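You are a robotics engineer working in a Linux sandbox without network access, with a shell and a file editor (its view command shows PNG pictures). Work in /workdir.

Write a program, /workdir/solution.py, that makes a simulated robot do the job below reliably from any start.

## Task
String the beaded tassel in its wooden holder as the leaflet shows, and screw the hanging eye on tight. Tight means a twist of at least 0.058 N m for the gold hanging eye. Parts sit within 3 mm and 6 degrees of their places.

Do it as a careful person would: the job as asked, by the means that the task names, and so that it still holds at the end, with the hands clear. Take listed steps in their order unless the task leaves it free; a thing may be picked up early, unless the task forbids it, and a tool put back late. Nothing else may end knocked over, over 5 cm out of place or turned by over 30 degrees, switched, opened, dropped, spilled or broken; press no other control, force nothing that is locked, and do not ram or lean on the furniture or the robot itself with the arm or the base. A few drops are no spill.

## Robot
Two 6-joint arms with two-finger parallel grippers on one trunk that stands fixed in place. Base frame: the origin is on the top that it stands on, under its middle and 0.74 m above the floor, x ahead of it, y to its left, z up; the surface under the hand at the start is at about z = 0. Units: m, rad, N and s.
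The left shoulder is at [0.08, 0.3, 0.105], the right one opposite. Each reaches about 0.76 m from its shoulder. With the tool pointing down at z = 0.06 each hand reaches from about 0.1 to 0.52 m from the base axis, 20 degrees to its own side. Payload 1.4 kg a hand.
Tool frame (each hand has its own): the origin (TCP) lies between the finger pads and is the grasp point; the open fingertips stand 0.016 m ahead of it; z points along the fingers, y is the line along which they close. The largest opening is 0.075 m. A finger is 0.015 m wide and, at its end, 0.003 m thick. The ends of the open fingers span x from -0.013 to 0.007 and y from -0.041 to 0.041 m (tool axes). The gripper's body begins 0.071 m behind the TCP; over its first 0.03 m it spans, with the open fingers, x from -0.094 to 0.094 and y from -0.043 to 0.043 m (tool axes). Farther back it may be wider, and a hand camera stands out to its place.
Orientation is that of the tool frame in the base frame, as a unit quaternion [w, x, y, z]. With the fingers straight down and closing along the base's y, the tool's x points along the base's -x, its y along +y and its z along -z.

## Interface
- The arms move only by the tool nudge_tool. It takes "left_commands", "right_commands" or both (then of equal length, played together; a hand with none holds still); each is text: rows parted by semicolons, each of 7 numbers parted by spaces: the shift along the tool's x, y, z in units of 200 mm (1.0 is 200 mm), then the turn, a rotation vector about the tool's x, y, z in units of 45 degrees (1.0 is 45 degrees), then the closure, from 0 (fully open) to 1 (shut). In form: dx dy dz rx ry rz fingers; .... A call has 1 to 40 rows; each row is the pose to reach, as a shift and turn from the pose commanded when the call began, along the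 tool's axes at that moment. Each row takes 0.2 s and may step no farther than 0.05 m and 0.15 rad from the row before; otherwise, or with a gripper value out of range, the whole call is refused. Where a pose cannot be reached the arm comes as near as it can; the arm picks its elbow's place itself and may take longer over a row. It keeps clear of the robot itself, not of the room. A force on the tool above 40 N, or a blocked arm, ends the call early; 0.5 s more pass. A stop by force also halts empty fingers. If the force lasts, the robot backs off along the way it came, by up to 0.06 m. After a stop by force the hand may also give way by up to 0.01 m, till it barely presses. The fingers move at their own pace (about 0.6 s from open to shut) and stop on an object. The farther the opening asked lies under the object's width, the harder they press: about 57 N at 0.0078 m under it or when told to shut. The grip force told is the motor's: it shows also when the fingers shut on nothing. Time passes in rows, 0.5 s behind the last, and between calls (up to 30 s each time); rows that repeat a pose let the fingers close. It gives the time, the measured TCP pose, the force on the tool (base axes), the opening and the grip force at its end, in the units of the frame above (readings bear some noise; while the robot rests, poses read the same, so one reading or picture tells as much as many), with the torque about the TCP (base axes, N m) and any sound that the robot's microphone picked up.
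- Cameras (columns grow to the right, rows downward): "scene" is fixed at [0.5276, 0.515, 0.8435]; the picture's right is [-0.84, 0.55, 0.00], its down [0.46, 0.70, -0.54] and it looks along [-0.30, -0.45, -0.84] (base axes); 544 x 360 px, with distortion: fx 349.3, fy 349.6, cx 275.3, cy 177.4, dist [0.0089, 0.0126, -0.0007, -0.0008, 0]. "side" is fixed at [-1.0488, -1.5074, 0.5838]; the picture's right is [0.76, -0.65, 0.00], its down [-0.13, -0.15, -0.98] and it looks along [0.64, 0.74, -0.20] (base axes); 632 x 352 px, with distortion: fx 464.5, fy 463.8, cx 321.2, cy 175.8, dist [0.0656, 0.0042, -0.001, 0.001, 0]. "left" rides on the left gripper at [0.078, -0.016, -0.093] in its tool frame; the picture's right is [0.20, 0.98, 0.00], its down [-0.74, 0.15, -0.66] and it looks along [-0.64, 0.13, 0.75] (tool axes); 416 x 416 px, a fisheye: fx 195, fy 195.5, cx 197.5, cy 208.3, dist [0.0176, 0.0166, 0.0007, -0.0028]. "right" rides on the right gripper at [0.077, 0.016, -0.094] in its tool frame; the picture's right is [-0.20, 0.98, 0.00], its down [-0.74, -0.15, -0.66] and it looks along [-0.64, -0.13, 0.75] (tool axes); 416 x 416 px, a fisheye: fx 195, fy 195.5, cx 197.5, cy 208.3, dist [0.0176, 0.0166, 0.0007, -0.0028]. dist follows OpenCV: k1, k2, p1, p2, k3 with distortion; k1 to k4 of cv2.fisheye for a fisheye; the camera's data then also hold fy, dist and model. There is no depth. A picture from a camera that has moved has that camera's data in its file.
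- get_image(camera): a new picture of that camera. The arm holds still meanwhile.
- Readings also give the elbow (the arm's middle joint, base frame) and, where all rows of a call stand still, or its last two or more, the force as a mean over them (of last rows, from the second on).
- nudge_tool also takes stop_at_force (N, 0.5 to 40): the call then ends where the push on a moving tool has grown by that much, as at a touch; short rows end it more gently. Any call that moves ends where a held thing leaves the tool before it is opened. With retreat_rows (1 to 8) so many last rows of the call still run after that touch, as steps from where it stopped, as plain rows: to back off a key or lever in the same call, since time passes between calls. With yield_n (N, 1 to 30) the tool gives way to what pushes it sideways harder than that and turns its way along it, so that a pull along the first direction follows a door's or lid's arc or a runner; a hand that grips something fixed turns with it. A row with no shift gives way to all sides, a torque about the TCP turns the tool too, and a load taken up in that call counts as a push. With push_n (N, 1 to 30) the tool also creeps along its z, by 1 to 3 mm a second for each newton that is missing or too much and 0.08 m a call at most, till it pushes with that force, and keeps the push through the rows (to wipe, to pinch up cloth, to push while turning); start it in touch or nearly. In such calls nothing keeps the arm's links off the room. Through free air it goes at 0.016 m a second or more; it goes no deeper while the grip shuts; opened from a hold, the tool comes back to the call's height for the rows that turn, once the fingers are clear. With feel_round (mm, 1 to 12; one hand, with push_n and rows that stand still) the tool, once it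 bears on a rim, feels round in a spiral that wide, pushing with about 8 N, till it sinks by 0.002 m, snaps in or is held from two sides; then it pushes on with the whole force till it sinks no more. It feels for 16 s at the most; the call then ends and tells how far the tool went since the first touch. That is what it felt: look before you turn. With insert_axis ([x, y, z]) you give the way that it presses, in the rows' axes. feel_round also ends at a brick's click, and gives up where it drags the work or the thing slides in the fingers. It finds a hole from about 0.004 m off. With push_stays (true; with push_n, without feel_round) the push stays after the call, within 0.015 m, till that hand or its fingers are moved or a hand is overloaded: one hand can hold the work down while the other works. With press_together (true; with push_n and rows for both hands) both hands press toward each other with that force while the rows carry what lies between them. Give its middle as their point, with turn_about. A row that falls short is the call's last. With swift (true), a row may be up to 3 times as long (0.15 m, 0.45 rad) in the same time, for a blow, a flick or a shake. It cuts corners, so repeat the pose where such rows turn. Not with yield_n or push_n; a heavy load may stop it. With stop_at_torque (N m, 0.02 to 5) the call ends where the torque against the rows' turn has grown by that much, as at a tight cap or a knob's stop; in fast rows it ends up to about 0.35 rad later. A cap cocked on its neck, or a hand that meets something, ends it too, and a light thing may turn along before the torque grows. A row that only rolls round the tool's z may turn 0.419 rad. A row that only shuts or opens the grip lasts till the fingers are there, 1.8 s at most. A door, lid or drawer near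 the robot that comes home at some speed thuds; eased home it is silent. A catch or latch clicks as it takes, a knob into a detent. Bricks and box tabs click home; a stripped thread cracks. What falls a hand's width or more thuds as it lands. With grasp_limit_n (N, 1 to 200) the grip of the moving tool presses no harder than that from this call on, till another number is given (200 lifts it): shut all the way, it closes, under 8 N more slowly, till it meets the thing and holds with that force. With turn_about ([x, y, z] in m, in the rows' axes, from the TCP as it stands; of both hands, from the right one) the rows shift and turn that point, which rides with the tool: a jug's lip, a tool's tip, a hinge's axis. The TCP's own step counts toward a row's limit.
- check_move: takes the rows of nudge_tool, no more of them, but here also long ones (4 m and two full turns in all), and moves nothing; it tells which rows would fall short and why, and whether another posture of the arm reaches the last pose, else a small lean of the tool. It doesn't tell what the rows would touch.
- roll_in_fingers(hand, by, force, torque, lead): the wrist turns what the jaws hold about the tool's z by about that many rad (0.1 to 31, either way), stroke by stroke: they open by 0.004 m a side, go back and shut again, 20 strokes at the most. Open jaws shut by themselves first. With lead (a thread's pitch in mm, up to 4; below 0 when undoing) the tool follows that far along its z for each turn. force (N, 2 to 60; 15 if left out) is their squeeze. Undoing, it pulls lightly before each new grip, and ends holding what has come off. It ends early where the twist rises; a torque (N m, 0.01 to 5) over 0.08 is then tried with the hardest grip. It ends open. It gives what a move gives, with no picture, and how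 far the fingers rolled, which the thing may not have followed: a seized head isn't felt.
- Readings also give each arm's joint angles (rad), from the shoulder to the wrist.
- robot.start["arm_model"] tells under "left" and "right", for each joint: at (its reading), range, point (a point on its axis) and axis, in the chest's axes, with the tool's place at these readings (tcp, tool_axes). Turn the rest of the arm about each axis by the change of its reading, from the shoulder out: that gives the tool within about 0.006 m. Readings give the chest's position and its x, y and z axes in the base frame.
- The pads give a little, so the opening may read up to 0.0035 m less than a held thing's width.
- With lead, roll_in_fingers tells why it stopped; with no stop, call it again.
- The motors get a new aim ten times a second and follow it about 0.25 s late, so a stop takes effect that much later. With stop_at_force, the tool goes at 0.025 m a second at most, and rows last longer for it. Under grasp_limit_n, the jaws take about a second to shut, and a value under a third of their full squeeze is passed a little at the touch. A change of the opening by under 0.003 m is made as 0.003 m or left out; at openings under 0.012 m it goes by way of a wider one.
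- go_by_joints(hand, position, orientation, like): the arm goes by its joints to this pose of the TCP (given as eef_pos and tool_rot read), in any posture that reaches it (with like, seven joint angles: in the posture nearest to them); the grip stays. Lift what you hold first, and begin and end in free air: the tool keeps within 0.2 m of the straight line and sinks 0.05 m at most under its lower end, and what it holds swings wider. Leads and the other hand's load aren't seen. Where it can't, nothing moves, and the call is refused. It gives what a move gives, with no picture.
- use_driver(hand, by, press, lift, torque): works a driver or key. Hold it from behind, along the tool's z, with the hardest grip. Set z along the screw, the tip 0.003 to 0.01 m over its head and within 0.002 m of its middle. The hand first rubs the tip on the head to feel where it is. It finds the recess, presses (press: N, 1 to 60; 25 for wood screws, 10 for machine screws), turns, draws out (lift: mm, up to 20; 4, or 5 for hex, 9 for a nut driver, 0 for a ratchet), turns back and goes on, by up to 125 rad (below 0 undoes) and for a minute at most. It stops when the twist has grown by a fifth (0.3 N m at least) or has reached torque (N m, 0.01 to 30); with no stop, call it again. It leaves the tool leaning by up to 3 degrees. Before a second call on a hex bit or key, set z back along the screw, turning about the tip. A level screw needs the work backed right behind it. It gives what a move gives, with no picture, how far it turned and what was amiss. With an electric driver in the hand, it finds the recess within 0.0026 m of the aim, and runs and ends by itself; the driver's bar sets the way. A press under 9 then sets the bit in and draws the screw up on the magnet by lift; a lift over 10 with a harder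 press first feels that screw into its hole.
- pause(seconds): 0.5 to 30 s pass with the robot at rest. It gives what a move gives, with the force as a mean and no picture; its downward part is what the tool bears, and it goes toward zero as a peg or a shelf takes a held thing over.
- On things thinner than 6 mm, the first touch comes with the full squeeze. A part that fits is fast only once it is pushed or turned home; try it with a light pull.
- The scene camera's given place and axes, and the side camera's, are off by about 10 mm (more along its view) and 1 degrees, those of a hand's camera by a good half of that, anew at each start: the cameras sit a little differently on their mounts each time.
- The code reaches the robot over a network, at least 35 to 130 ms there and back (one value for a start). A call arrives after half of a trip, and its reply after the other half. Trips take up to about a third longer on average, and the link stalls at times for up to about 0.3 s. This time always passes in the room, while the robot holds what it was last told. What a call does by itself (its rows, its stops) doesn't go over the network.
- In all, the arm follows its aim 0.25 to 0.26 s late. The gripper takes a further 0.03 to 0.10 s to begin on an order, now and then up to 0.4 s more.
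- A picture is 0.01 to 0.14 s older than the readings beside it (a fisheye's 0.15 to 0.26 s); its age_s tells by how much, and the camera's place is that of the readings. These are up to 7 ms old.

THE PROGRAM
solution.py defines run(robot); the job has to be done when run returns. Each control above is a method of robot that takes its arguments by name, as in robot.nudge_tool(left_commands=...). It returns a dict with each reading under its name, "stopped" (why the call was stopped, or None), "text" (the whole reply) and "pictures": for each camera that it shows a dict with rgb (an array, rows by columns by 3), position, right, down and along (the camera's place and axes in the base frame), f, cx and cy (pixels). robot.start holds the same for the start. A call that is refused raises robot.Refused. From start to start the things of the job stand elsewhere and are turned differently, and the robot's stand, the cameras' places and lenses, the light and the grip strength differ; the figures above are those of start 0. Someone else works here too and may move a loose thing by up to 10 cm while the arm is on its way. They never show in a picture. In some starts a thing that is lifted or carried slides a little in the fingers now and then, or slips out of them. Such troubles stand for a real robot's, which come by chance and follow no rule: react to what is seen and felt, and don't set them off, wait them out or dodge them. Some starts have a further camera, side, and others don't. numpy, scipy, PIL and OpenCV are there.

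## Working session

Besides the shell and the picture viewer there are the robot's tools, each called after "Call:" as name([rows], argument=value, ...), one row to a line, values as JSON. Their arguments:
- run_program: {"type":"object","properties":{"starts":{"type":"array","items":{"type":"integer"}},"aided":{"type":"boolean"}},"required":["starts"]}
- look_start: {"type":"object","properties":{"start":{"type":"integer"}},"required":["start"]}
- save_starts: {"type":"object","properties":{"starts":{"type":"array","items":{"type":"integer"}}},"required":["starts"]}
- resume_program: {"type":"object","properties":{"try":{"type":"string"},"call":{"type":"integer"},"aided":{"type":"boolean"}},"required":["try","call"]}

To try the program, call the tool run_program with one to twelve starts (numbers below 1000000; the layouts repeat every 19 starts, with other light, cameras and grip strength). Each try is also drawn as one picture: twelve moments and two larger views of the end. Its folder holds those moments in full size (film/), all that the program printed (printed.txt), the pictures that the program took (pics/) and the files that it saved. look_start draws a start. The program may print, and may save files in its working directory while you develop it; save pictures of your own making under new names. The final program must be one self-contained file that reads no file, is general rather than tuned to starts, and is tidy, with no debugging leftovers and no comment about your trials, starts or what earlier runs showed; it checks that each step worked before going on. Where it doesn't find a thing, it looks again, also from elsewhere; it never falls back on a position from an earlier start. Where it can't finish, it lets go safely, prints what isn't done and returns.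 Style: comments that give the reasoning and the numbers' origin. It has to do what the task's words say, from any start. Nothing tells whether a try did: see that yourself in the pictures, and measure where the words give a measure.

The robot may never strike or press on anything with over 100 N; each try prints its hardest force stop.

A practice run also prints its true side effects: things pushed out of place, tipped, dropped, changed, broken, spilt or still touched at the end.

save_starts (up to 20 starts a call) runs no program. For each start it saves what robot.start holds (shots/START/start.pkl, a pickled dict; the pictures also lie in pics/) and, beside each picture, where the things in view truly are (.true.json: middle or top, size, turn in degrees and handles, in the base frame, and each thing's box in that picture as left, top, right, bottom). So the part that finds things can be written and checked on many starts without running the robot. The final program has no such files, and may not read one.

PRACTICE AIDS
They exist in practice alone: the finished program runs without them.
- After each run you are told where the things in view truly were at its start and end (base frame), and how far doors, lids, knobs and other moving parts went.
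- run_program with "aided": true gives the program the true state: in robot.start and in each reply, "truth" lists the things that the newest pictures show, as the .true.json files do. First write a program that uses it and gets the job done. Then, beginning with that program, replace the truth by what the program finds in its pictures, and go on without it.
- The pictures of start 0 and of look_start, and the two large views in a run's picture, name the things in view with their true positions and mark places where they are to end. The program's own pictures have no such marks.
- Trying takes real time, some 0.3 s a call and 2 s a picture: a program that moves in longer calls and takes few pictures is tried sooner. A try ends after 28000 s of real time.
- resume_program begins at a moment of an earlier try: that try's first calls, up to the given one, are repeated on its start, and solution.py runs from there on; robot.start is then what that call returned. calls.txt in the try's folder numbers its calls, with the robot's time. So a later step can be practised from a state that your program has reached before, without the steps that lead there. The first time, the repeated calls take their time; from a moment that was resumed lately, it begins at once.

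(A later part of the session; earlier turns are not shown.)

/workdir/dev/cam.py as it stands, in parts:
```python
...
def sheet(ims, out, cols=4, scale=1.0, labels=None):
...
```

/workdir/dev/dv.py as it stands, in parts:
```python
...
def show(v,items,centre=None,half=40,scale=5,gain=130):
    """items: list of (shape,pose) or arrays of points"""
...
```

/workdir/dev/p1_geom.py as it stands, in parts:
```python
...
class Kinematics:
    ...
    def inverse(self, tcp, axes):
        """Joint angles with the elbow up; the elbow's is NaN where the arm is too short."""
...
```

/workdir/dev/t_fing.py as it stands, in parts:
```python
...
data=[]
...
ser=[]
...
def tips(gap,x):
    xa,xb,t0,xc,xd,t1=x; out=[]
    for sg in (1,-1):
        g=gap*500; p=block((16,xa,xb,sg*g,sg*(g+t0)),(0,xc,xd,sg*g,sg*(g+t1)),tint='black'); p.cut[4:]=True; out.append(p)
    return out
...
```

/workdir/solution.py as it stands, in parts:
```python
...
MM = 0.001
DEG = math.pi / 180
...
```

View /workdir/v/a.png

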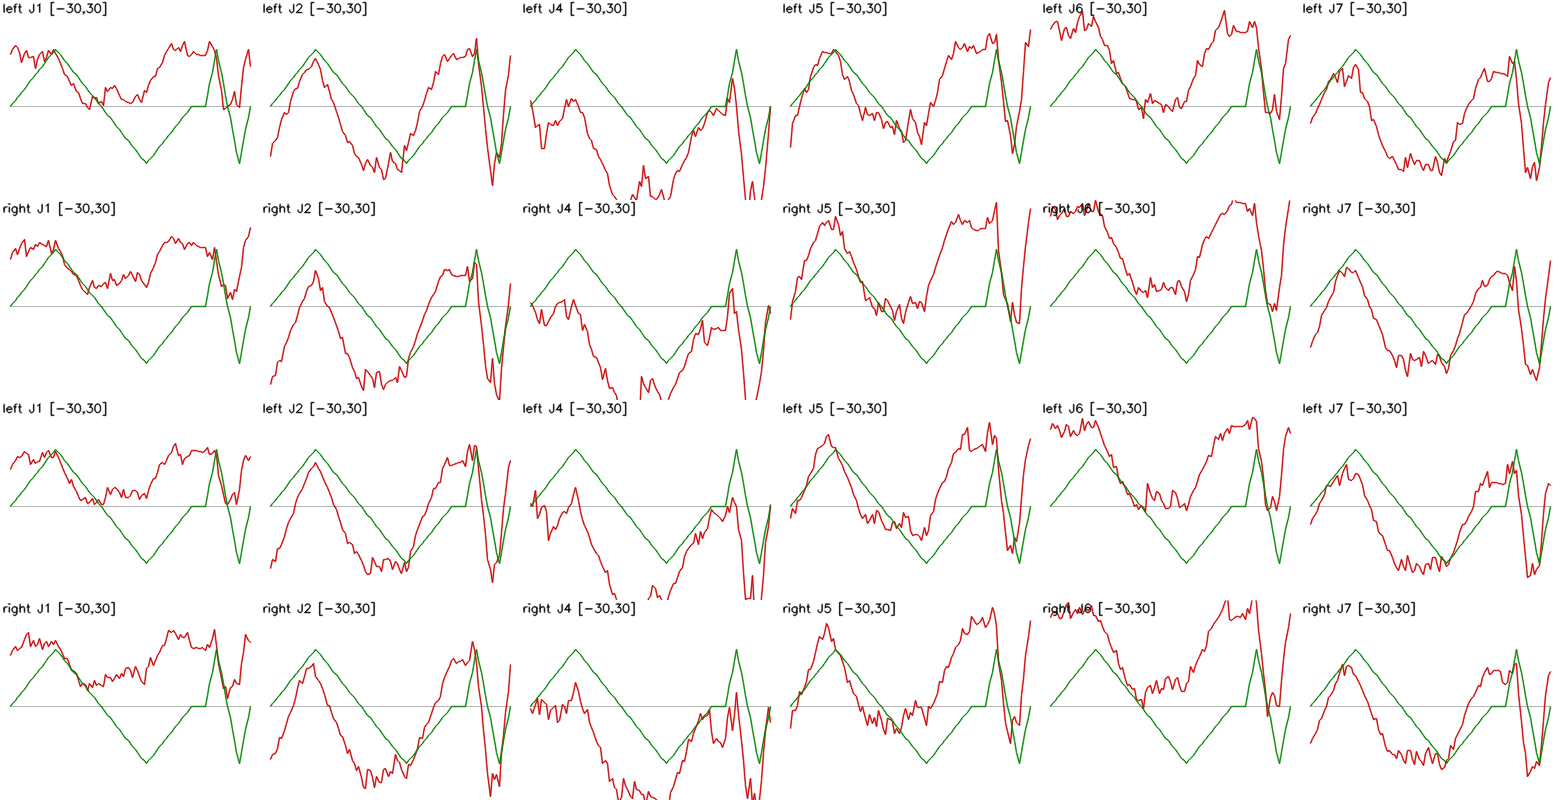

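```bash
cd /workdir; ls dev; cat dev/p1_geom.py dev/p2_view.py dev/dv.py
```

```text
base0.py
cam.py
dv.py
e1.py
e2.py
e3.py
e4.py
e5.py
kin.py
mk.sh
obs_005_start10.pkl
obs_005_start29.pkl
obs_005_start48.pkl
p1_geom.py
p2_view.py
t_cal.py
t_col.py
t_fing.py
t_holder.py
t_k2.py
t_kin.py
t_kp.py
t_obs.py
t_pose.py
vis0.py
import functools
import itertools
import math
from dataclasses import dataclass, field

import cv2
import numpy as np
from scipy.optimize import least_squares
from scipy.spatial import ConvexHull
from scipy.spatial.transform import Rotation

X, Y, UP = np.eye(3)
MM = 0.001
DEG = math.pi / 180


# ---------------------------------------------------------------- geometry

def unit(v):
    v = np.asarray(v, float)
    return v / np.maximum(np.linalg.norm(v, axis=-1, keepdims=True), 1e-12)


def length(v):
    return np.linalg.norm(v, axis=-1)


def turn(vector):
    """Rotation matrices of rotation vectors."""
    vector = np.asarray(vector, float)
    return Rotation.from_rotvec(vector.reshape(-1, 3)).as_matrix().reshape(vector.shape + (3,))


def about(axis, angle):
    return turn(np.multiply.outer(angle, axis))


def turn_vector(matrix):
    return Rotation.from_matrix(matrix).as_rotvec()


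def turn_onto(a, b):
    """The shortest rotation that takes direction a to direction b."""
    axis = np.cross(a, b)
    return turn(unit(axis) * math.atan2(length(axis), np.dot(a, b)))


def apply(matrix, vector):
    return np.einsum("...ij,...j->...i", matrix, vector)


def wrap(angle):
    return (angle + math.pi) % (2 * math.pi) - math.pi


def bearing(v):
    return np.arctan2(v[..., 1], v[..., 0])


def level(heading):
    return np.stack([np.cos(heading), np.sin(heading), np.zeros_like(heading)], -1)


def tool_axes(heading, lean):
    """Fingers down, then leaned to point toward the heading. The jaws close level and the camera is behind."""
    return about(UP, heading) @ about(-Y, lean) @ np.diag([-1.0, 1.0, -1.0])


class Kinematics:
    """One arm in closed form: a base turn, three pitch joints in one plane, a side swing and a roll."""
    JOINTS = [0, 1, 3, 4, 5, 6]  # the third of the seven readings belongs to no joint

    def __init__(self, model, chest):
        at, point, axis = (np.array(model[key]) for key in ("at", "point", "axis"))
        point = point + chest
        wrist = point[6] + axis[6] * ((point[5] - point[6]) @ axis[6])
        self.tcp, self.axes = np.array(model["tcp"]) + chest, np.array(model["tool_axes"]).T
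        self.range = np.array(model["range"])[self.JOINTS]
        self.side = np.sign(axis[0][2])
        self.base = np.array([*point[0][:2], point[1][2]])
        self.offset = length(point[1] - self.base)
        self.upper, self.fore = length(point[3] - point[1]), length(point[4] - point[3])
        self.crank = at[1] + at[3] - math.acos((point[4] - point[3])[2] / self.fore)
        self.link = length(wrist - point[4])
        self.hand = (self.tcp - wrist) @ self.axes

    def chain(self, q):
        """Shoulder, elbow, forearm's end, wrist and TCP, and the tool's axes."""
        yaw, pitch = self.side * q[..., 0], q[..., 1] + q[..., 2] + q[..., 3]
        out = level(yaw)
        points = [self.base + self.offset * out]
        for size, angle in ((self.upper, q[..., 1]), (self.fore, q[..., 1] + q[..., 2] - self.crank),
                            (self.link, pitch)):
            points.append(points[-1] + size * (np.sin(angle)[..., None] * out + np.cos(angle)[..., None] * UP))
        axes = (about(UP, yaw) @ about(Y, pitch) @ about(X, self.side * (q[..., 4] - math.pi / 2))
                @ about(UP, self.side * q[..., 5]))
        return np.stack(points + [points[-1] + axes @ self.hand], -2), axes

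    def forward(self, q):
        points, axes = self.chain(q)
        return points[..., -1, :], axes

    def inverse(self, tcp, axes):
        """Joint angles with the elbow up; the elbow's is NaN where the arm is too short."""
        wrist = tcp - axes @ self.hand - self.base
        yaw = bearing(wrist)
        local = about(-UP, yaw) @ axes
        x, z = local[..., 0], local[..., 2]
        pitch = np.arctan2(z[..., 0], z[..., 2]) % (2 * math.pi)
        out = length(wrist[..., :2]) - self.offset - self.link * np.sin(pitch)
        up = wrist[..., 2] - self.link * np.cos(pitch)
        cos = (out ** 2 + up ** 2 - self.upper ** 2 - self.fore ** 2) / (2 * self.upper * self.fore)
        bend = np.arccos(np.clip(cos, -1, 1))
        lift = np.arctan2(out, up) - np.arctan2(self.fore * np.sin(bend), self.upper + self.fore * np.cos(bend))
        elbow = np.where(abs(cos) <= 1, bend + self.crank, np.nan)
        unrolled = np.stack([np.cos(pitch), 0 * pitch, -np.sin(pitch)], -1)
        roll = np.arctan2((np.cross(unrolled, x) * z).sum(-1), (unrolled * x).sum(-1))
        swing = math.pi / 2 - self.side * np.arcsin(np.clip(z[..., 1], -1, 1))
        return np.stack([self.side * yaw, lift, elbow, pitch - lift - elbow, swing, self.side * roll], -1)

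    def slack(self, q):
        """The least room (rad) to a joint's limit, or to an elbow within 0.35 rad of straight."""
        room = np.minimum(q - self.range[:, 0], self.range[:, 1] - q).min(-1)
        return np.nan_to_num(np.minimum(room, q[..., 2] - self.crank - 0.35), nan=-1.0)

    def jacobian(self, q, point):
        """Shift and turn, per radian of each joint, of a point given in the tool's axes."""
        tcp, axes = self.forward(q[..., None, :] + 1e-5 * np.eye(7, 6))
        spot = tcp + axes @ point
        spin = (axes[..., :6, :, :] - axes[..., 6:, :, :]) @ np.swapaxes(axes[..., 6:, :, :], -1, -2)
        rows = np.concatenate([spot[..., :6, :] - spot[..., 6:, :], spin[..., [2, 0, 1], [1, 2, 0]]], -1)
        return np.swapaxes(rows, -1, -2) / 1e-5


# ---------------------------------------------------------------- pictures

# Weights on red, green and blue, each taken relative to the table's. Those of the four hues add up to zero,
# so shadows, paper and the grey fingers vanish in them.
TINTS = {"gold": (0.5, 0.5, -1), "red": (1, -0.5, -0.5), "green": (-1, 1, 0), "wood": (1, 0, -1),
         "white": (1 / 3, 1 / 3, 1 / 3), "black": (-1 / 3, -1 / 3, -1 / 3)}
LENS_CIRCLE = 222  # px from the middle of a fisheye picture; it is black farther out


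class Piece:
    """A convex piece of a thing: the hull of some points. An edge between two `cut` points is no real edge."""

    def __init__(self, points, tint=None, cut=None):
        self.points, self.tint = np.asarray(points, float), tint
        self.cut = np.zeros(len(self.points), bool) if cut is None else np.asarray(cut)

    def faces(self):
        return np.unique(ConvexHull(self.points).equations.round(6), axis=0)

    def distance(self, points):
        """The distance from the piece, or a little less; below zero inside."""
        return (points @ self.faces[:, :3].T + self.faces[:, 3]).max(-1)

    def blocks(self, eye, points, margin):
        """Whether the lines of sight to the points pass within the margin of the piece."""
        start = self.faces[:, :3] @ eye + self.faces[:, 3] - margin
        rate = (points - eye) @ self.faces[:, :3].T
        cross = -start / np.where(abs(rate) < 1e-12, 1e-12, rate)
        return np.where(rate < 0, cross, 0).max(-1) < np.minimum(np.where(rate < 0, 1, cross).min(-1), 1)


def revolve(profile, tint=None, count=48):
    """A turned piece from its (radius, height) pairs in mm."""
    ring = level(np.arange(count) * 2 * math.pi / count)
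    return Piece(np.concatenate([(radius * ring + height * UP) * MM for radius, height in profile]), tint)


def block(*layers, tint=None):
    """A piece through rectangles (z, x from, x to, y from, y to) in mm."""
    return Piece([[x * MM, y * MM, z * MM] for z, *span in layers for x in span[:2] for y in span[2:]], tint)


@dataclass
class Pose:
    at: np.ndarray
    axes: np.ndarray = field(default_factory=lambda: np.eye(3))

    def __call__(self, points):
        return np.asarray(points) @ self.axes.T + self.at

    def __matmul__(self, other):
        return Pose(self(other.at), self.axes @ other.axes)

    def local(self, points):
        return (points - self.at) @ self.axes

    def inverse(self):
        return Pose(-self.at @ self.axes, self.axes.T)

    def shifted(self, shift):
        return Pose(self.at + shift, self.axes)


@dataclass
class Fit:
    pose: Pose
    support: float  # the share of the visible outline that lies on an edge in the picture
    seen: float  # the share of the outline that is not hidden
    spread: np.ndarray  # covariance of the shift and the turn


class View:
    """A picture with its camera. Colours are relative to the table's, which cancels light and colour cast."""

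    def __init__(self, picture):
        axes = np.array([picture["right"], picture["down"], picture["along"]]).T
        self.camera = Pose(np.array(picture["position"], float), Rotation.from_matrix(axes).as_matrix())
        self.focal = np.array([picture["f"], picture.get("fy", picture["f"])])
        self.middle = np.array([picture["cx"], picture["cy"]])
        self.fisheye = picture.get("model") == "fisheye"
        self.terms = np.array(picture.get("dist", (0, 0)))[:4 if self.fisheye else 2]
        self.blockers = []  # (pose, pieces) of the hands
        rgb = picture["rgb"].astype(np.float32)
        self.size = np.array(rgb.shape[1::-1])
        self.image = rgb / self.table_colour(rgb)

    def table_colour(self, rgb):
        # The middle of the table is in front of the leaflet and short of the next bench at every stand.
        pixels = np.mgrid[0:self.size[0]:4, 0:self.size[1] // (2 if self.fisheye else 1):4].reshape(2, -1).T
        spots, colours = self.on_level(pixels, 0.0), rgb[pixels[:, 1], pixels[:, 0]]
        lit = self.inside(pixels) & (colours.min(1) > 45)
        table = lit & (abs(spots[:, 0] - 0.22) < 0.22) & (abs(spots[:, 1]) < 0.42)
        return np.median(colours[table if table.sum() > 100 else lit], axis=0)

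    def stretch(self, radius):
        return 1 + sum(term * radius ** (2 * k + 2) for k, term in enumerate(self.terms))

    def project(self, points):
        local = self.camera.local(points)
        side = np.maximum(length(local[..., :2]), 1e-12)
        angle = np.minimum(np.arctan2(side, local[..., 2]), 1.5)
        radius = angle if self.fisheye else np.tan(angle)
        return local[..., :2] * (radius * self.stretch(radius) / side)[..., None] * self.focal + self.middle

    def rays(self, pixels):
        flat = (pixels - self.middle) / self.focal
        radius = length(flat)
        for _ in range(5):
            radius = length(flat) / self.stretch(radius)
        angle = (radius if self.fisheye else np.arctan(radius))[..., None]
        return np.concatenate([unit(flat) * np.sin(angle), np.cos(angle)], -1) @ self.camera.axes.T

    def on_level(self, pixels, height):
        rays = self.rays(pixels)
        return self.camera.at + rays * ((height - self.camera.at[2]) / np.minimum(rays[..., 2:], -1e-3))

    def inside(self, pixels):
        framed = ((pixels > 2) & (pixels < self.size - 3)).all(-1)
        return framed & (length(pixels - self.middle) < LENS_CIRCLE) if self.fisheye else framed

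    def visible(self, points, margin=1.0 * MM):
        clear = self.inside(self.project(points))
        for pose, pieces in self.blockers:
            for piece in pieces:
                clear &= ~piece.blocks(pose.local(self.camera.at), pose.local(points), margin)
        return clear

    def tint(self, name):
        return self.image @ np.float32(TINTS[name])

    def sample(self, plane, pixels):
        grid = np.float32(pixels).reshape(len(pixels), -1, 2)
        values = cv2.remap(plane, grid, None, cv2.INTER_CUBIC, borderMode=cv2.BORDER_REPLICATE)
        return values.reshape(pixels.shape[:-1] + plane.shape[2:])

    def outline(self, shape, pose):
        """Points on a thing's outline (in its own frame), their outward normals in the picture and their tints."""
        sight = unit(pose(np.mean([piece.points.mean(0) for piece in shape], 0)) - self.camera.at)
        frame = turn_onto(UP, sight)

        def flatten(points):
            local = (pose(points) - self.camera.at) @ frame
            return local[:, :2] / np.maximum(local[:, 2:], 1e-3) * self.focal[0]

        flats = [flatten(piece.points) for piece in shape]
        hulls = [cv2.convexHull(np.float32(flat), returnPoints=False).ravel() for flat in flats]
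        points, along, tints = [], [], []
        for piece, flat, hull in zip(shape, flats, hulls):
            ring = np.append(hull, hull[0])
            run = np.append(0, np.cumsum(length(np.diff(flat[ring], axis=0))))
            count = int(np.clip(run[-1] / 2, 24, 140))  # a point every second pixel
            steps = (np.arange(count) + 0.5) * run[-1] / count
            k = np.searchsorted(run, steps) - 1
            edge = piece.points[ring[k + 1]] - piece.points[ring[k]]
            spots = piece.points[ring[k]] + edge * ((steps - run[k]) / (run[k + 1] - run[k]))[:, None]
            keep = ~(piece.cut[ring[k]] & piece.cut[ring[k + 1]]) & (piece.tint is not None)
            for other, other_flat, other_hull in zip(shape, flats, hulls):
                if other is not piece:
                    corners = other_flat[other_hull]
                    inward = unit(np.roll(corners, -1, 0) - corners)[:, ::-1] * (-1, 1)
                    keep &= ((flatten(spots)[:, None] - corners) * inward).sum(-1).min(1) < -1
            points.append(spots[keep])
            along.append(unit(edge[keep]))
            tints += [piece.tint] * keep.sum()
        points = np.concatenate(points)
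        step = unit(self.project(pose(points + 1e-4 * np.concatenate(along))) - self.project(pose(points)))
        return points, step[:, ::-1] * (1, -1), np.array(tints)

    def edges(self, plane, pixels, normals, reach):
        """How far along each normal the steepest fall of the plane lies (px), and how steep it is."""
        steps = np.arange(-reach - 1, reach + 1.01, 0.5)
        lines = pixels[:, None] + steps[:, None] * normals[:, None]
        beside = normals[:, None, ::-1] * (0.8, -0.8)
        profile = sum(self.sample(plane, lines + k * beside) for k in (-1, 0, 1)) / 3
        fall = profile[:, :-4] - profile[:, 4:]
        top = fall[:, 1:-1].argmax(1) + 1
        before, peak, after = (fall[np.arange(len(fall)), top + k] for k in (-1, 0, 1))
        real = (peak > before) & (peak > after) & (peak > 0)
        offset = steps[top + 2] + 0.25 * (before - after) / np.where(real, before - 2 * peak + after, -1)
        return offset, np.where(real, peak, 0)

    def fit(self, shape, guess, shift, tilt, reaches=(5, 3, 2, 2)):
        """Lay a thing's outline on the picture's edges. shift and tilt: how far the guess may be off, per axis."""
        # A seventh unknown lets blur widen or narrow the whole outline by a fifth of a pixel or so.
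        prior = np.diag(np.concatenate([np.ones(3) * shift, np.ones(3) * tilt, [0.2]]) ** -2.0)
        planes = {piece.tint: self.tint(piece.tint) for piece in shape if piece.tint}
        pose, total = guess, np.zeros(7)
        for reach in reaches:
            points, normals, tints = self.outline(shape, pose)
            clear = self.visible(pose(points))
            if clear.sum() < 6:
                return Fit(guess, 0.0, 0.0, np.linalg.inv(prior)[:6, :6])
            spots, normals, tints = pose(points[clear]), normals[clear], tints[clear]
            pixels = self.project(spots)
            offset, firm = np.zeros(len(spots)), np.zeros(len(spots))
            for name in set(tints):
                own = tints == name
                offset[own], steep = self.edges(planes[name], pixels[own], normals[own], reach)
                firm[own] = steep > max(0.3 * np.percentile(steep, 75), 0.03)
            slide = np.stack([((self.project(spots + 1e-5 * e) - pixels) * normals).sum(1) / 1e-5
                              for e in np.eye(3)], -1)
            rates = np.column_stack([slide, np.cross(spots - pose.at, slide), np.ones(len(spots))])
            offset -= total[6]
            step = np.zeros(7)
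            for scale in (reach, reach / 2, 0.8, 0.5, 0.5):
                # Neighbouring points share their noise, so each counts as good to half a pixel only.
                weight = firm / (1 + ((offset - rates @ step) / scale) ** 2) / 0.5 ** 2
                knowledge = rates.T * weight @ rates + prior
                step = np.linalg.solve(knowledge, rates.T * weight @ offset - prior @ total)
            total += step
            pose = Pose(guess.at + total[:3], turn(total[3:6]) @ guess.axes)
        support = (firm * (abs(offset - rates @ step) < 0.8)).mean()
        return Fit(pose, support, clear.mean(), np.linalg.inv(knowledge)[:6, :6])


import glob,json,pickle,os,sys
for _f in sorted(glob.glob('/workdir/dev/p[0-9]_*.py')): exec(compile(open(_f).read(),_f,'exec'))
from cam import sheet,crop,plot
from PIL import Image
np.set_printoptions(precision=2,suppress=True,linewidth=190)
def pic(path):
    path=path[:-4] if path.endswith('.png') else path
    d=json.load(open(path+'.json')); d['rgb']=np.array(Image.open(path+'.png').convert('RGB')); return d
def show(v,items,centre=None,half=40,scale=5,gain=130):
    """items: list of (shape,pose) or arrays of points"""
    im=(np.clip(v.image*gain/255,0,1)**0.8*255).astype(np.uint8)
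    if centre is None: centre=v.project(items[0][1].at)
    elif len(centre)==3: centre=v.project(np.array(centre))
    out=crop(im,centre[0],centre[1],half,scale); cols=[(0,255,255),(255,0,255),(0,255,0),(255,128,0)]
    for k,it in enumerate(items):
        if isinstance(it,tuple):
            sh=[Piece(p.points,p.tint or 'black',p.cut) for p in it[0]]
            P=it[1](v.outline(sh,it[1])[0])
        else: P=np.atleast_2d(it)
        if not len(P): continue
        vis=v.visible(P)
        for u,ok in zip((v.project(P)-centre+half)*scale-0.5,vis):
            if abs(u).max()<5000: cv2.circle(out,tuple(np.round(u*4).astype(int)),4 if ok else 0,cols[k%4] if ok else (255,255,0),-1,cv2.LINE_AA,2)
    return out
```

```bash
cd /workdir; cat dev/t_fing.py dev/cam.py dev/vis0.py dev/base0.py; cat dev/mk.sh; ls runs
```

```text
from dv import *
data=[]
for s in range(19):
    st=pickle.load(open(f'../shots/{s}/start.pkl','rb'))
    for h in ('left','right'):
        K=Kinematics(st['arm_model'][h],np.array(st['chest position'])); v=View(st['pictures'][h]); data.append((h,[(v,Pose(K.tcp,K.axes),0.075)]))
for h in ('left','right'):
    M=[(d[0][1].inverse()@d[0][0].camera) for hh,d in data if hh==h]
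    print(h,np.mean([m.at for m in M],0)*1e3,np.std([m.at for m in M],0)*1e3,np.degrees(np.std([turn_vector(m.axes@M[0].axes.T) for m in M],0)))
    globals()['mount_'+h]=Pose(np.mean([m.at for m in M],0),Rotation.from_matrix([m.axes for m in M]).mean().as_matrix())
ser=[]
for run in ('007_start10','007_start67'):
    lg=pickle.load(open(f'../runs/{run}/log.pkl','rb'))['log']
    for h in ('left','right'):
        vs=[(View(e['pic']),e['gap']) for e in lg if e['hand']==h]
        ser.append((h,[(v,v.camera@globals()['mount_'+h].inverse(),g) for v,g in vs]))
def tips(gap,x):
    xa,xb,t0,xc,xd,t1=x; out=[]
    for sg in (1,-1):
        g=gap*500; p=block((16,xa,xb,sg*g,sg*(g+t0)),(0,xc,xd,sg*g,sg*(g+t1)),tint='black'); p.cut[4:]=True; out.append(p)
    return out
if __name__=='__main__':
  x=np.array([-1,4,2.5,-10,6,7.])
  for it in range(4):
    rows=[]; fits=[]
    for h,d in data+ser:
        v,P,g=d[0]; f=v.fit(tips(g,x),P,6*MM,0.6*DEG,(14,8,4,2,2)); corr=P.inverse()@f.pose; fits.append((f,corr))
        if f.support<0.75: continue
        for v,P,g in d:
            pose=P@corr; sh=tips(g,x); M,N,_=v.outline(sh,pose); px=v.project(pose(M)); off,st=v.edges(v.tint('black'),px,N,2.5); rows.append((len(fits)-1,v,pose,g,(px+N*off[:,None])[st>0.15],len(d)>1))
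    ids=sorted({r[0] for r in rows}); 
    def res(p):
        out=[]
        for i,v,pose,g,E,w in rows:
            po=pose.shifted(pose.axes@p[6+3*ids.index(i):9+3*ids.index(i)]*MM); hs=[cv2.convexHull(np.float32(v.project(po(q.points))*100)) for q in tips(g,p[:6])]
            out+=[max(cv2.pointPolygonTest(hh,tuple(np.float32(e*100)),True) for hh in hs)/100*(3 if w else 1) for e in E[::2]]
        sh=np.array([fits[i][1]([0,0,0.012])*1e3-[0,0,12] for i in ids])+p[6:].reshape(-1,3)
        return np.r_[out,sh.ravel()/3.5*0.5,(p[:6]-[-1,5,3,-12,7,7])*0.1]
    if it<3:
        s=least_squares(res,np.r_[x,np.zeros(3*len(ids))]+0.0,loss='soft_l1',f_scale=0.4,jac=lambda p:np.array([(res(p+0.05*e)-r0)/0.05 for r0 in [res(p)] for e in np.eye(len(p))]).T,max_nfev=6); x=s.x[:6]
    sh=np.array([c([0,0,0.012])*1e3-[0,0,12] for f,c in fits if f.support>0.75]); print(x,len(ids),sh.mean(0),sh.std(0),np.median([f.support for f,c in fits]))
  ims=[]
  for (h,d),(f,corr) in zip(ser[:2],fits[38:]):
    for v,P,g in d[:5:2]: ims.append(show(v,[(tips(g,x),P@corr)],centre=(P@corr)([0,0,0.008]),half=66,scale=4)[130:400])
  sheet(ims,'../v/a.png',3)
from kin import *
import json, pickle, glob
from PIL import Image

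class Cam:
    def __init__(s, d, rgb=None):
        s.rgb = d.get('rgb') if rgb is None else rgb
        s.p = np.array(d['position'], float)
        R = np.array([d['right'], d['down'], d['along']], float).T
        u, _, v = np.linalg.svd(R); s.R = u @ v
        s.K = np.array([[d['f'], 0, d['cx']], [0, d.get('fy', d['f']), d['cy']], [0, 0, 1.]])
        s.dist = np.array(d['dist'], float); s.fish = d['model'] == 'fisheye'
    def project(s, P):
        X = (np.asarray(P, float) - s.p) @ s.R
        if s.fish:
            r = np.hypot(X[..., 0], X[..., 1]); t = np.arctan2(r, X[..., 2]); k = s.dist
            td = t * (1 + k[0] * t**2 + k[1] * t**4 + k[2] * t**6 + k[3] * t**8)
            xy = X[..., :2] * (td / np.maximum(r, 1e-12))[..., None]
        else:
            xy = X[..., :2] / X[..., 2:]; r2 = (xy**2).sum(-1, keepdims=True); k = s.dist
            xy = xy * (1 + k[0] * r2 + k[1] * r2**2)
        return xy * [s.K[0, 0], s.K[1, 1]] + s.K[:2, 2]
    def ray(s, uv):
        xy = (np.asarray(uv, float) - s.K[:2, 2]) / [s.K[0, 0], s.K[1, 1]]
        r = np.maximum(np.hypot(xy[..., 0], xy[..., 1]), 1e-12); k = s.dist; t = r.copy()
        for _ in range(8):
            t = r / ((1 + k[0] * t**2 + k[1] * t**4 + k[2] * t**6 + k[3] * t**8) if s.fish else (1 + k[0] * t**2 + k[1] * t**4))
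        if not s.fish: t = np.arctan(t)
        X = np.concatenate([xy * (np.sin(t) / r)[..., None], np.cos(t)[..., None]], -1)
        return X @ s.R.T
    def on_plane(s, uv, z):
        d = s.ray(uv); return s.p + d * ((z - s.p[2]) / d[..., 2])[..., None]

def load(path):
    path = path[:-4] if path.endswith('.png') else path
    return Cam(json.load(open(path + '.json')), np.array(Image.open(path + '.png').convert('RGB')))

def sheet(ims, out, cols=4, scale=1.0, labels=None):
    ims = [np.array(Image.open(i).convert('RGB')) if isinstance(i, str) else i for i in ims]
    ims = [cv2.resize(np.ascontiguousarray(i), None, fx=scale, fy=scale, interpolation=cv2.INTER_CUBIC if scale > 1 else cv2.INTER_AREA) for i in ims]
    h = max(i.shape[0] for i in ims); w = max(i.shape[1] for i in ims); cols=min(cols,len(ims))
    W = np.zeros((h * ((len(ims) + cols - 1) // cols), w * cols, 3), np.uint8)
    for k, i in enumerate(ims):
        if i.ndim==2: i=np.repeat(i[...,None],3,2)
        y, x = h * (k // cols), w * (k % cols); W[y:y + i.shape[0], x:x + i.shape[1]] = i
        if labels: cv2.putText(W, str(labels[k]), (x + 2, y + 12), 0, 0.42, (255, 255, 0), 1, cv2.LINE_AA)
    Image.fromarray(W).save(out)

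def crop(c, u, v, half, scale):
    im = c.rgb if hasattr(c,'rgb') else c
    M = np.array([[1/scale,0,u-half+0.5/scale],[0,1/scale,v-half+0.5/scale]],np.float32)
    return cv2.warpAffine(im,M,(int(2*half*scale),)*2,flags=cv2.INTER_CUBIC|cv2.WARP_INVERSE_MAP)

def virtual(c, d, up, half, n=400):
    """pinhole view along d; half = tan of half angle"""
    d=unit(d); r=unit(np.cross(d,up)); dn=np.cross(d,r)
    g=np.linspace(-half,half,n); X,Y=np.meshgrid(g,g)
    uv=c.project(c.p+d+X[...,None]*r+Y[...,None]*dn).astype(np.float32)
    return cv2.remap(c.rgb,uv[...,0],uv[...,1],cv2.INTER_CUBIC)

def plot(series, w=260, h=200, title='', ylim=None):
    im=np.full((h,w,3),255,np.uint8); cols=[(200,0,0),(0,130,0),(0,0,220),(200,120,0),(130,0,160),(0,150,150)]
    xs=np.concatenate([np.asarray(s[0],float) for s in series]); ys=np.concatenate([np.asarray(s[1],float) for s in series])
    x0,x1=xs.min(),xs.max(); y0,y1=ylim or (ys.min(),ys.max())
    f=lambda x,y:np.stack([10+(np.asarray(x)-x0)/(x1-x0+1e-12)*(w-20),h-8-(np.asarray(y)-y0)/(y1-y0+1e-12)*(h-28)],-1).round().astype(np.int32)
    cv2.polylines(im,[f([x0,x1],[0,0])],False,(180,180,180))
    for s,c in zip(series,cols): cv2.polylines(im,[f(*s)],False,c,1,cv2.LINE_AA)
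    cv2.putText(im,f'{title} [{y0:.3g},{y1:.3g}]',(2,12),0,0.4,(0,0,0),1,cv2.LINE_AA); return im
from cam import *
# colour measures (weights on R,G,B relative to the table)
FEAT = dict(gold=[0.55,0.45,-1.0], red=[1,-0.5,-0.5], green=[-1,1,0], wood=[1,0,-1], white=[.33,.34,.33], black=[-.33,-.34,-.33])
def revolve(profile, n=48):
    a=np.arange(n)*2*np.pi/n
    return np.array([[r*np.cos(t),r*np.sin(t),z] for r,z in profile for t in a])
def barrel(d,h,top):
    s=np.linspace(-1,1,9); return revolve(zip(d/2*np.sqrt(1-(1-top**2)*s*s),h/2*s))
BEADS={'gold bell cap':('gold',0.040,0.016,0.6),'red cord mould':('red',0.036,0.024,0.6),'gold spacer ring':('gold',0.024,0.009,0.93),
 'green bead':('green',0.029,0.021,0.6),'white bead':('white',0.024,0.018,0.6),'black bead':('black',0.020,0.015,0.6)}
CLOUD={k:barrel(*v[1:]) for k,v in BEADS.items()}
def prep(c):
    H,W=c.rgb.shape[:2]; Y,X=np.mgrid[0:H:4,0:W:4]; uv=np.stack([X,Y],-1).astype(float)
    d=c.ray(uv); P=c.on_plane(uv,0); px=c.rgb[::4,::4].astype(float)
    m=(d[...,2]<-0.1)&(P[...,0]>0)&(P[...,0]<0.5)&(abs(P[...,1])<0.42)&(px.min(-1)>45)
    if c.fish: m&=(np.hypot(X-c.K[0,2],Y-c.K[1,2])<205)&(Y<190)
    c.table=np.median(px[m],0) if m.sum()>20 else np.array([110.,110,110])
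    c.im=(c.rgb/c.table).astype(np.float32)
    return c
def outline(c, cloud, R, t, step=2.0):
    X=cloud@R.T+t-c.p; d=unit(X.mean(0)); a=unit(np.cross(d,c.R[:,0]+0.01*c.R[:,1])); b=np.cross(d,a)
    xy=np.stack([X@a,X@b],-1)/(X@d)[:,None]*c.K[0,0]
    idx=cv2.convexHull(xy.astype(np.float32),returnPoints=False).ravel(); idx=np.r_[idx,idx[0]]
    s=np.r_[0,np.cumsum(np.linalg.norm(np.diff(xy[idx],axis=0),axis=1))]
    n=int(np.clip(s[-1]/step,24,120)); u=(np.arange(n)+0.5)*s[-1]/n
    k=np.clip(np.searchsorted(s,u)-1,0,len(idx)-2); w=((u-s[k])/(s[k+1]-s[k]))[:,None]
    M=cloud[idx[k]]*(1-w)+cloud[idx[k+1]]*w
    uv=c.project(M@R.T+t); tang=c.project((M+1e-4*unit(cloud[idx[k+1]]-cloud[idx[k]]))@R.T+t)-uv
    N=unit(np.stack([tang[:,1],-tang[:,0]],-1)); N*=np.sign(((uv-uv.mean(0))*N).sum(1).sum())
    return M,uv,N,idx[k],idx[k+1]
def edges(F, uv, N, reach):
    s=np.arange(-reach-1,reach+1.01,0.5); T=np.stack([-N[:,1],N[:,0]],-1); v=0
    for o in (-0.8,0,0.8):
        P=(uv[:,None]+s[None,:,None]*N[:,None]+o*T[:,None]).astype(np.float32)
        v=v+cv2.remap(F,P[...,0],P[...,1],cv2.INTER_CUBIC)/3
    g=v[:,:-4]-v[:,4:]; s=s[2:-2]
    k=np.clip(g.argmax(1),1,len(s)-2); i=np.arange(len(uv)); a,b,cc=g[i,k-1],g[i,k],g[i,k+1]
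    ok=(b>=a)&(b>=cc)&(b>0)
    off=s[k]+0.25*(a-cc)/np.where(ok,a-2*b+cc-1e-9,-1)
    return off,np.where(ok,b,0)
def fit_bead(c,name,t,axis_R=np.eye(3),reaches=(4,3,2,2)):
    F=(c.im@np.array(FEAT[BEADS[name][0]],np.float32)); t=np.array(t,float)
    for reach in reaches:
        M,uv,N,_,_=outline(c,CLOUD[name],axis_R,t); off,st=edges(F,uv,N,reach)
        P=M@axis_R.T+t; J=np.stack([((c.project(P+1e-5*e)-uv)*N).sum(1)/1e-5 for e in np.eye(3)],-1)
        w0=(st>0.3*np.percentile(st,75))*1.0; w=w0
        for _ in range(4):
            x=np.linalg.solve((J.T*w)@J+np.eye(3)/0.05**2,(J.T*w)@off); r=off-J@x; w=w0/(1+(r/0.5)**2)
        t+=x
    return t,(w0*(abs(r)<0.7)).mean(),np.sqrt((w*r*r).sum()/max(w.sum(),1e-6)),np.median(st)
def blobs(c):
    im=cv2.GaussianBlur(c.im,(0,0),0.7); s=im.sum(-1)+0.15; rg=(im[...,0]-im[...,1])/s; gb=(im[...,1]-im[...,2])/s; L=im.mean(-1)
    grey=(abs(rg)<0.06)&(abs(gb)<0.06)
    masks=dict(gold=(gb>0.09)&(rg>0)&(rg<0.75*gb),red=rg>0.25,green=(rg<-0.08)&(gb>0.06),white=grey&(L>1.25),black=grey&(L<0.5))
    out=[]
    for col,m in masks.items():
        n,lab,st,ce=cv2.connectedComponentsWithStats(m.astype(np.uint8))
        for k in range(1,n):
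            if 15<st[k,4]<5000: out.append((col,ce[k],np.sqrt(st[k,4]/np.pi),st[k]))
    return out
np.set_printoptions(precision=4,suppress=True,linewidth=170)
def quat(q):
    return Rotation.from_quat([q[1], q[2], q[3], q[0]]).as_matrix()
class Arm:
    def __init__(s, robot, hand):
        s.robot, s.hand = robot, hand
        s.K = Kinematics(robot.start['arm_model'][hand], np.array(robot.start['chest position']))
        s.read(robot.start); s.cp, s.cR = s.p.copy(), s.R.copy(); s.grip = 1-s.gap/0.075 if s.gap<0.074 else 0.0
    def read(s, r):
        s.r = r; h = s.hand
        s.p = np.array(r[h+'_eef_pos']); s.R = quat(r[h+'_tool_rot']); s.F = np.array(r[h+'_force']); s.T=np.array(r[h+'_torque'])
        s.gap = r[h+'_finger_gap']; s.q = np.array(r[h+'_joint angles'])
    def rows(s, poses):
        out = []
        for p, R, g in poses:
            out.append(' '.join('%.5f' % v for v in [*((p-s.cp) @ s.cR / 0.2), *(turn_vector(s.cR.T @ R) / (math.pi/4)), g]))
        return '; '.join(out)
    def play(s, poses, **kw):
        r = s.robot.nudge_tool(**{s.hand+'_commands': s.rows(poses)}, **kw)
        s.cp, s.cR, s.grip = poses[-1]; s.read(r)
        if r['stopped']: print('STOP', r['stopped']); s.cp, s.cR = s.p.copy(), s.R.copy()
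        return r
    def go(s, p, R=None, grip=None, step=0.03, hold=0, **kw):
        p = np.array(p, float); R = s.cR if R is None else R; grip = s.grip if grip is None else grip
        w = turn_vector(R @ s.cR.T)
        n = max(1, math.ceil(max(np.linalg.norm(p-s.cp)/step, np.linalg.norm(w)/0.12)))
        return s.play([(s.cp+(p-s.cp)*k/n, turn(w*k/n) @ s.cR, grip) for k in range(1, n+1)]+[(p,R,grip)]*hold, **kw)
    def show(s, tag=''):
        print(tag, 't', s.r['time'], 'p', s.p, 'err mm', (s.p-s.cp)*1e3, 'deg', np.degrees(turn_vector(s.R @ s.cR.T)).round(2), 'F', s.F, 'T', s.T,'gap', s.gap,s.r[s.hand+'_finger_force'], 'q', s.q)
    def heading(s, p):
        d = np.array(p)[:2]-s.K.base[:2]; return math.atan2(d[1], d[0])
#!/bin/bash
cd /workdir/dev; cat "$@" > ../solution.py; python3 -m py_compile ../solution.py
002_start7
003_start4
004_start4
005_start10
005_start29
005_start48
006_start10
006_start29
007_start10
007_start67
```

```bash
cd /workdir/dev; cat > t_a.py <<'E'
from t_fing import *
x=np.array([-1,4,2.5,-10,6,7.]); ims=[]
for h,d in data[:4]+ser[:2]:
    v,P,g=d[0]; f=v.fit(tips(g,x),P,6*MM,0.6*DEG,(14,8,4,2,2)); print(h,g,f.support,f.seen,(P.inverse()@f.pose).at*1e3)
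    ims.append(show(v,[(tips(g,x),P),(tips(g,x),f.pose)],centre=P([0,0,0.008]),half=100,scale=3)[150:450])
sheet(ims,'../v/a.png',2)
E
python3 t_a.py
```

```text
left [ 77.43 -16.   -92.89] [0.6  0.59 0.2 ] [0.04 0.06 0.06]
right [ 77.31  15.98 -93.55] [1.22 1.02 1.3 ] [0.04 0.06 0.06]
left 0.075 0.4528301886792453 1.0 [ 0.43 -2.54  3.01]
right 0.075 0.5961538461538461 1.0 [ 4.79 -2.41  1.62]
left 0.075 0.64 1.0 [-8.89  0.27  5.35]
right 0.075 0.6122448979591837 1.0 [-10.11   3.35   6.71]
left 0.0749 0.5961538461538461 1.0 [2.77 2.87 3.93]
right 0.0749 0.5283018867924528 1.0 [ 1.7  -2.57  0.06]
```

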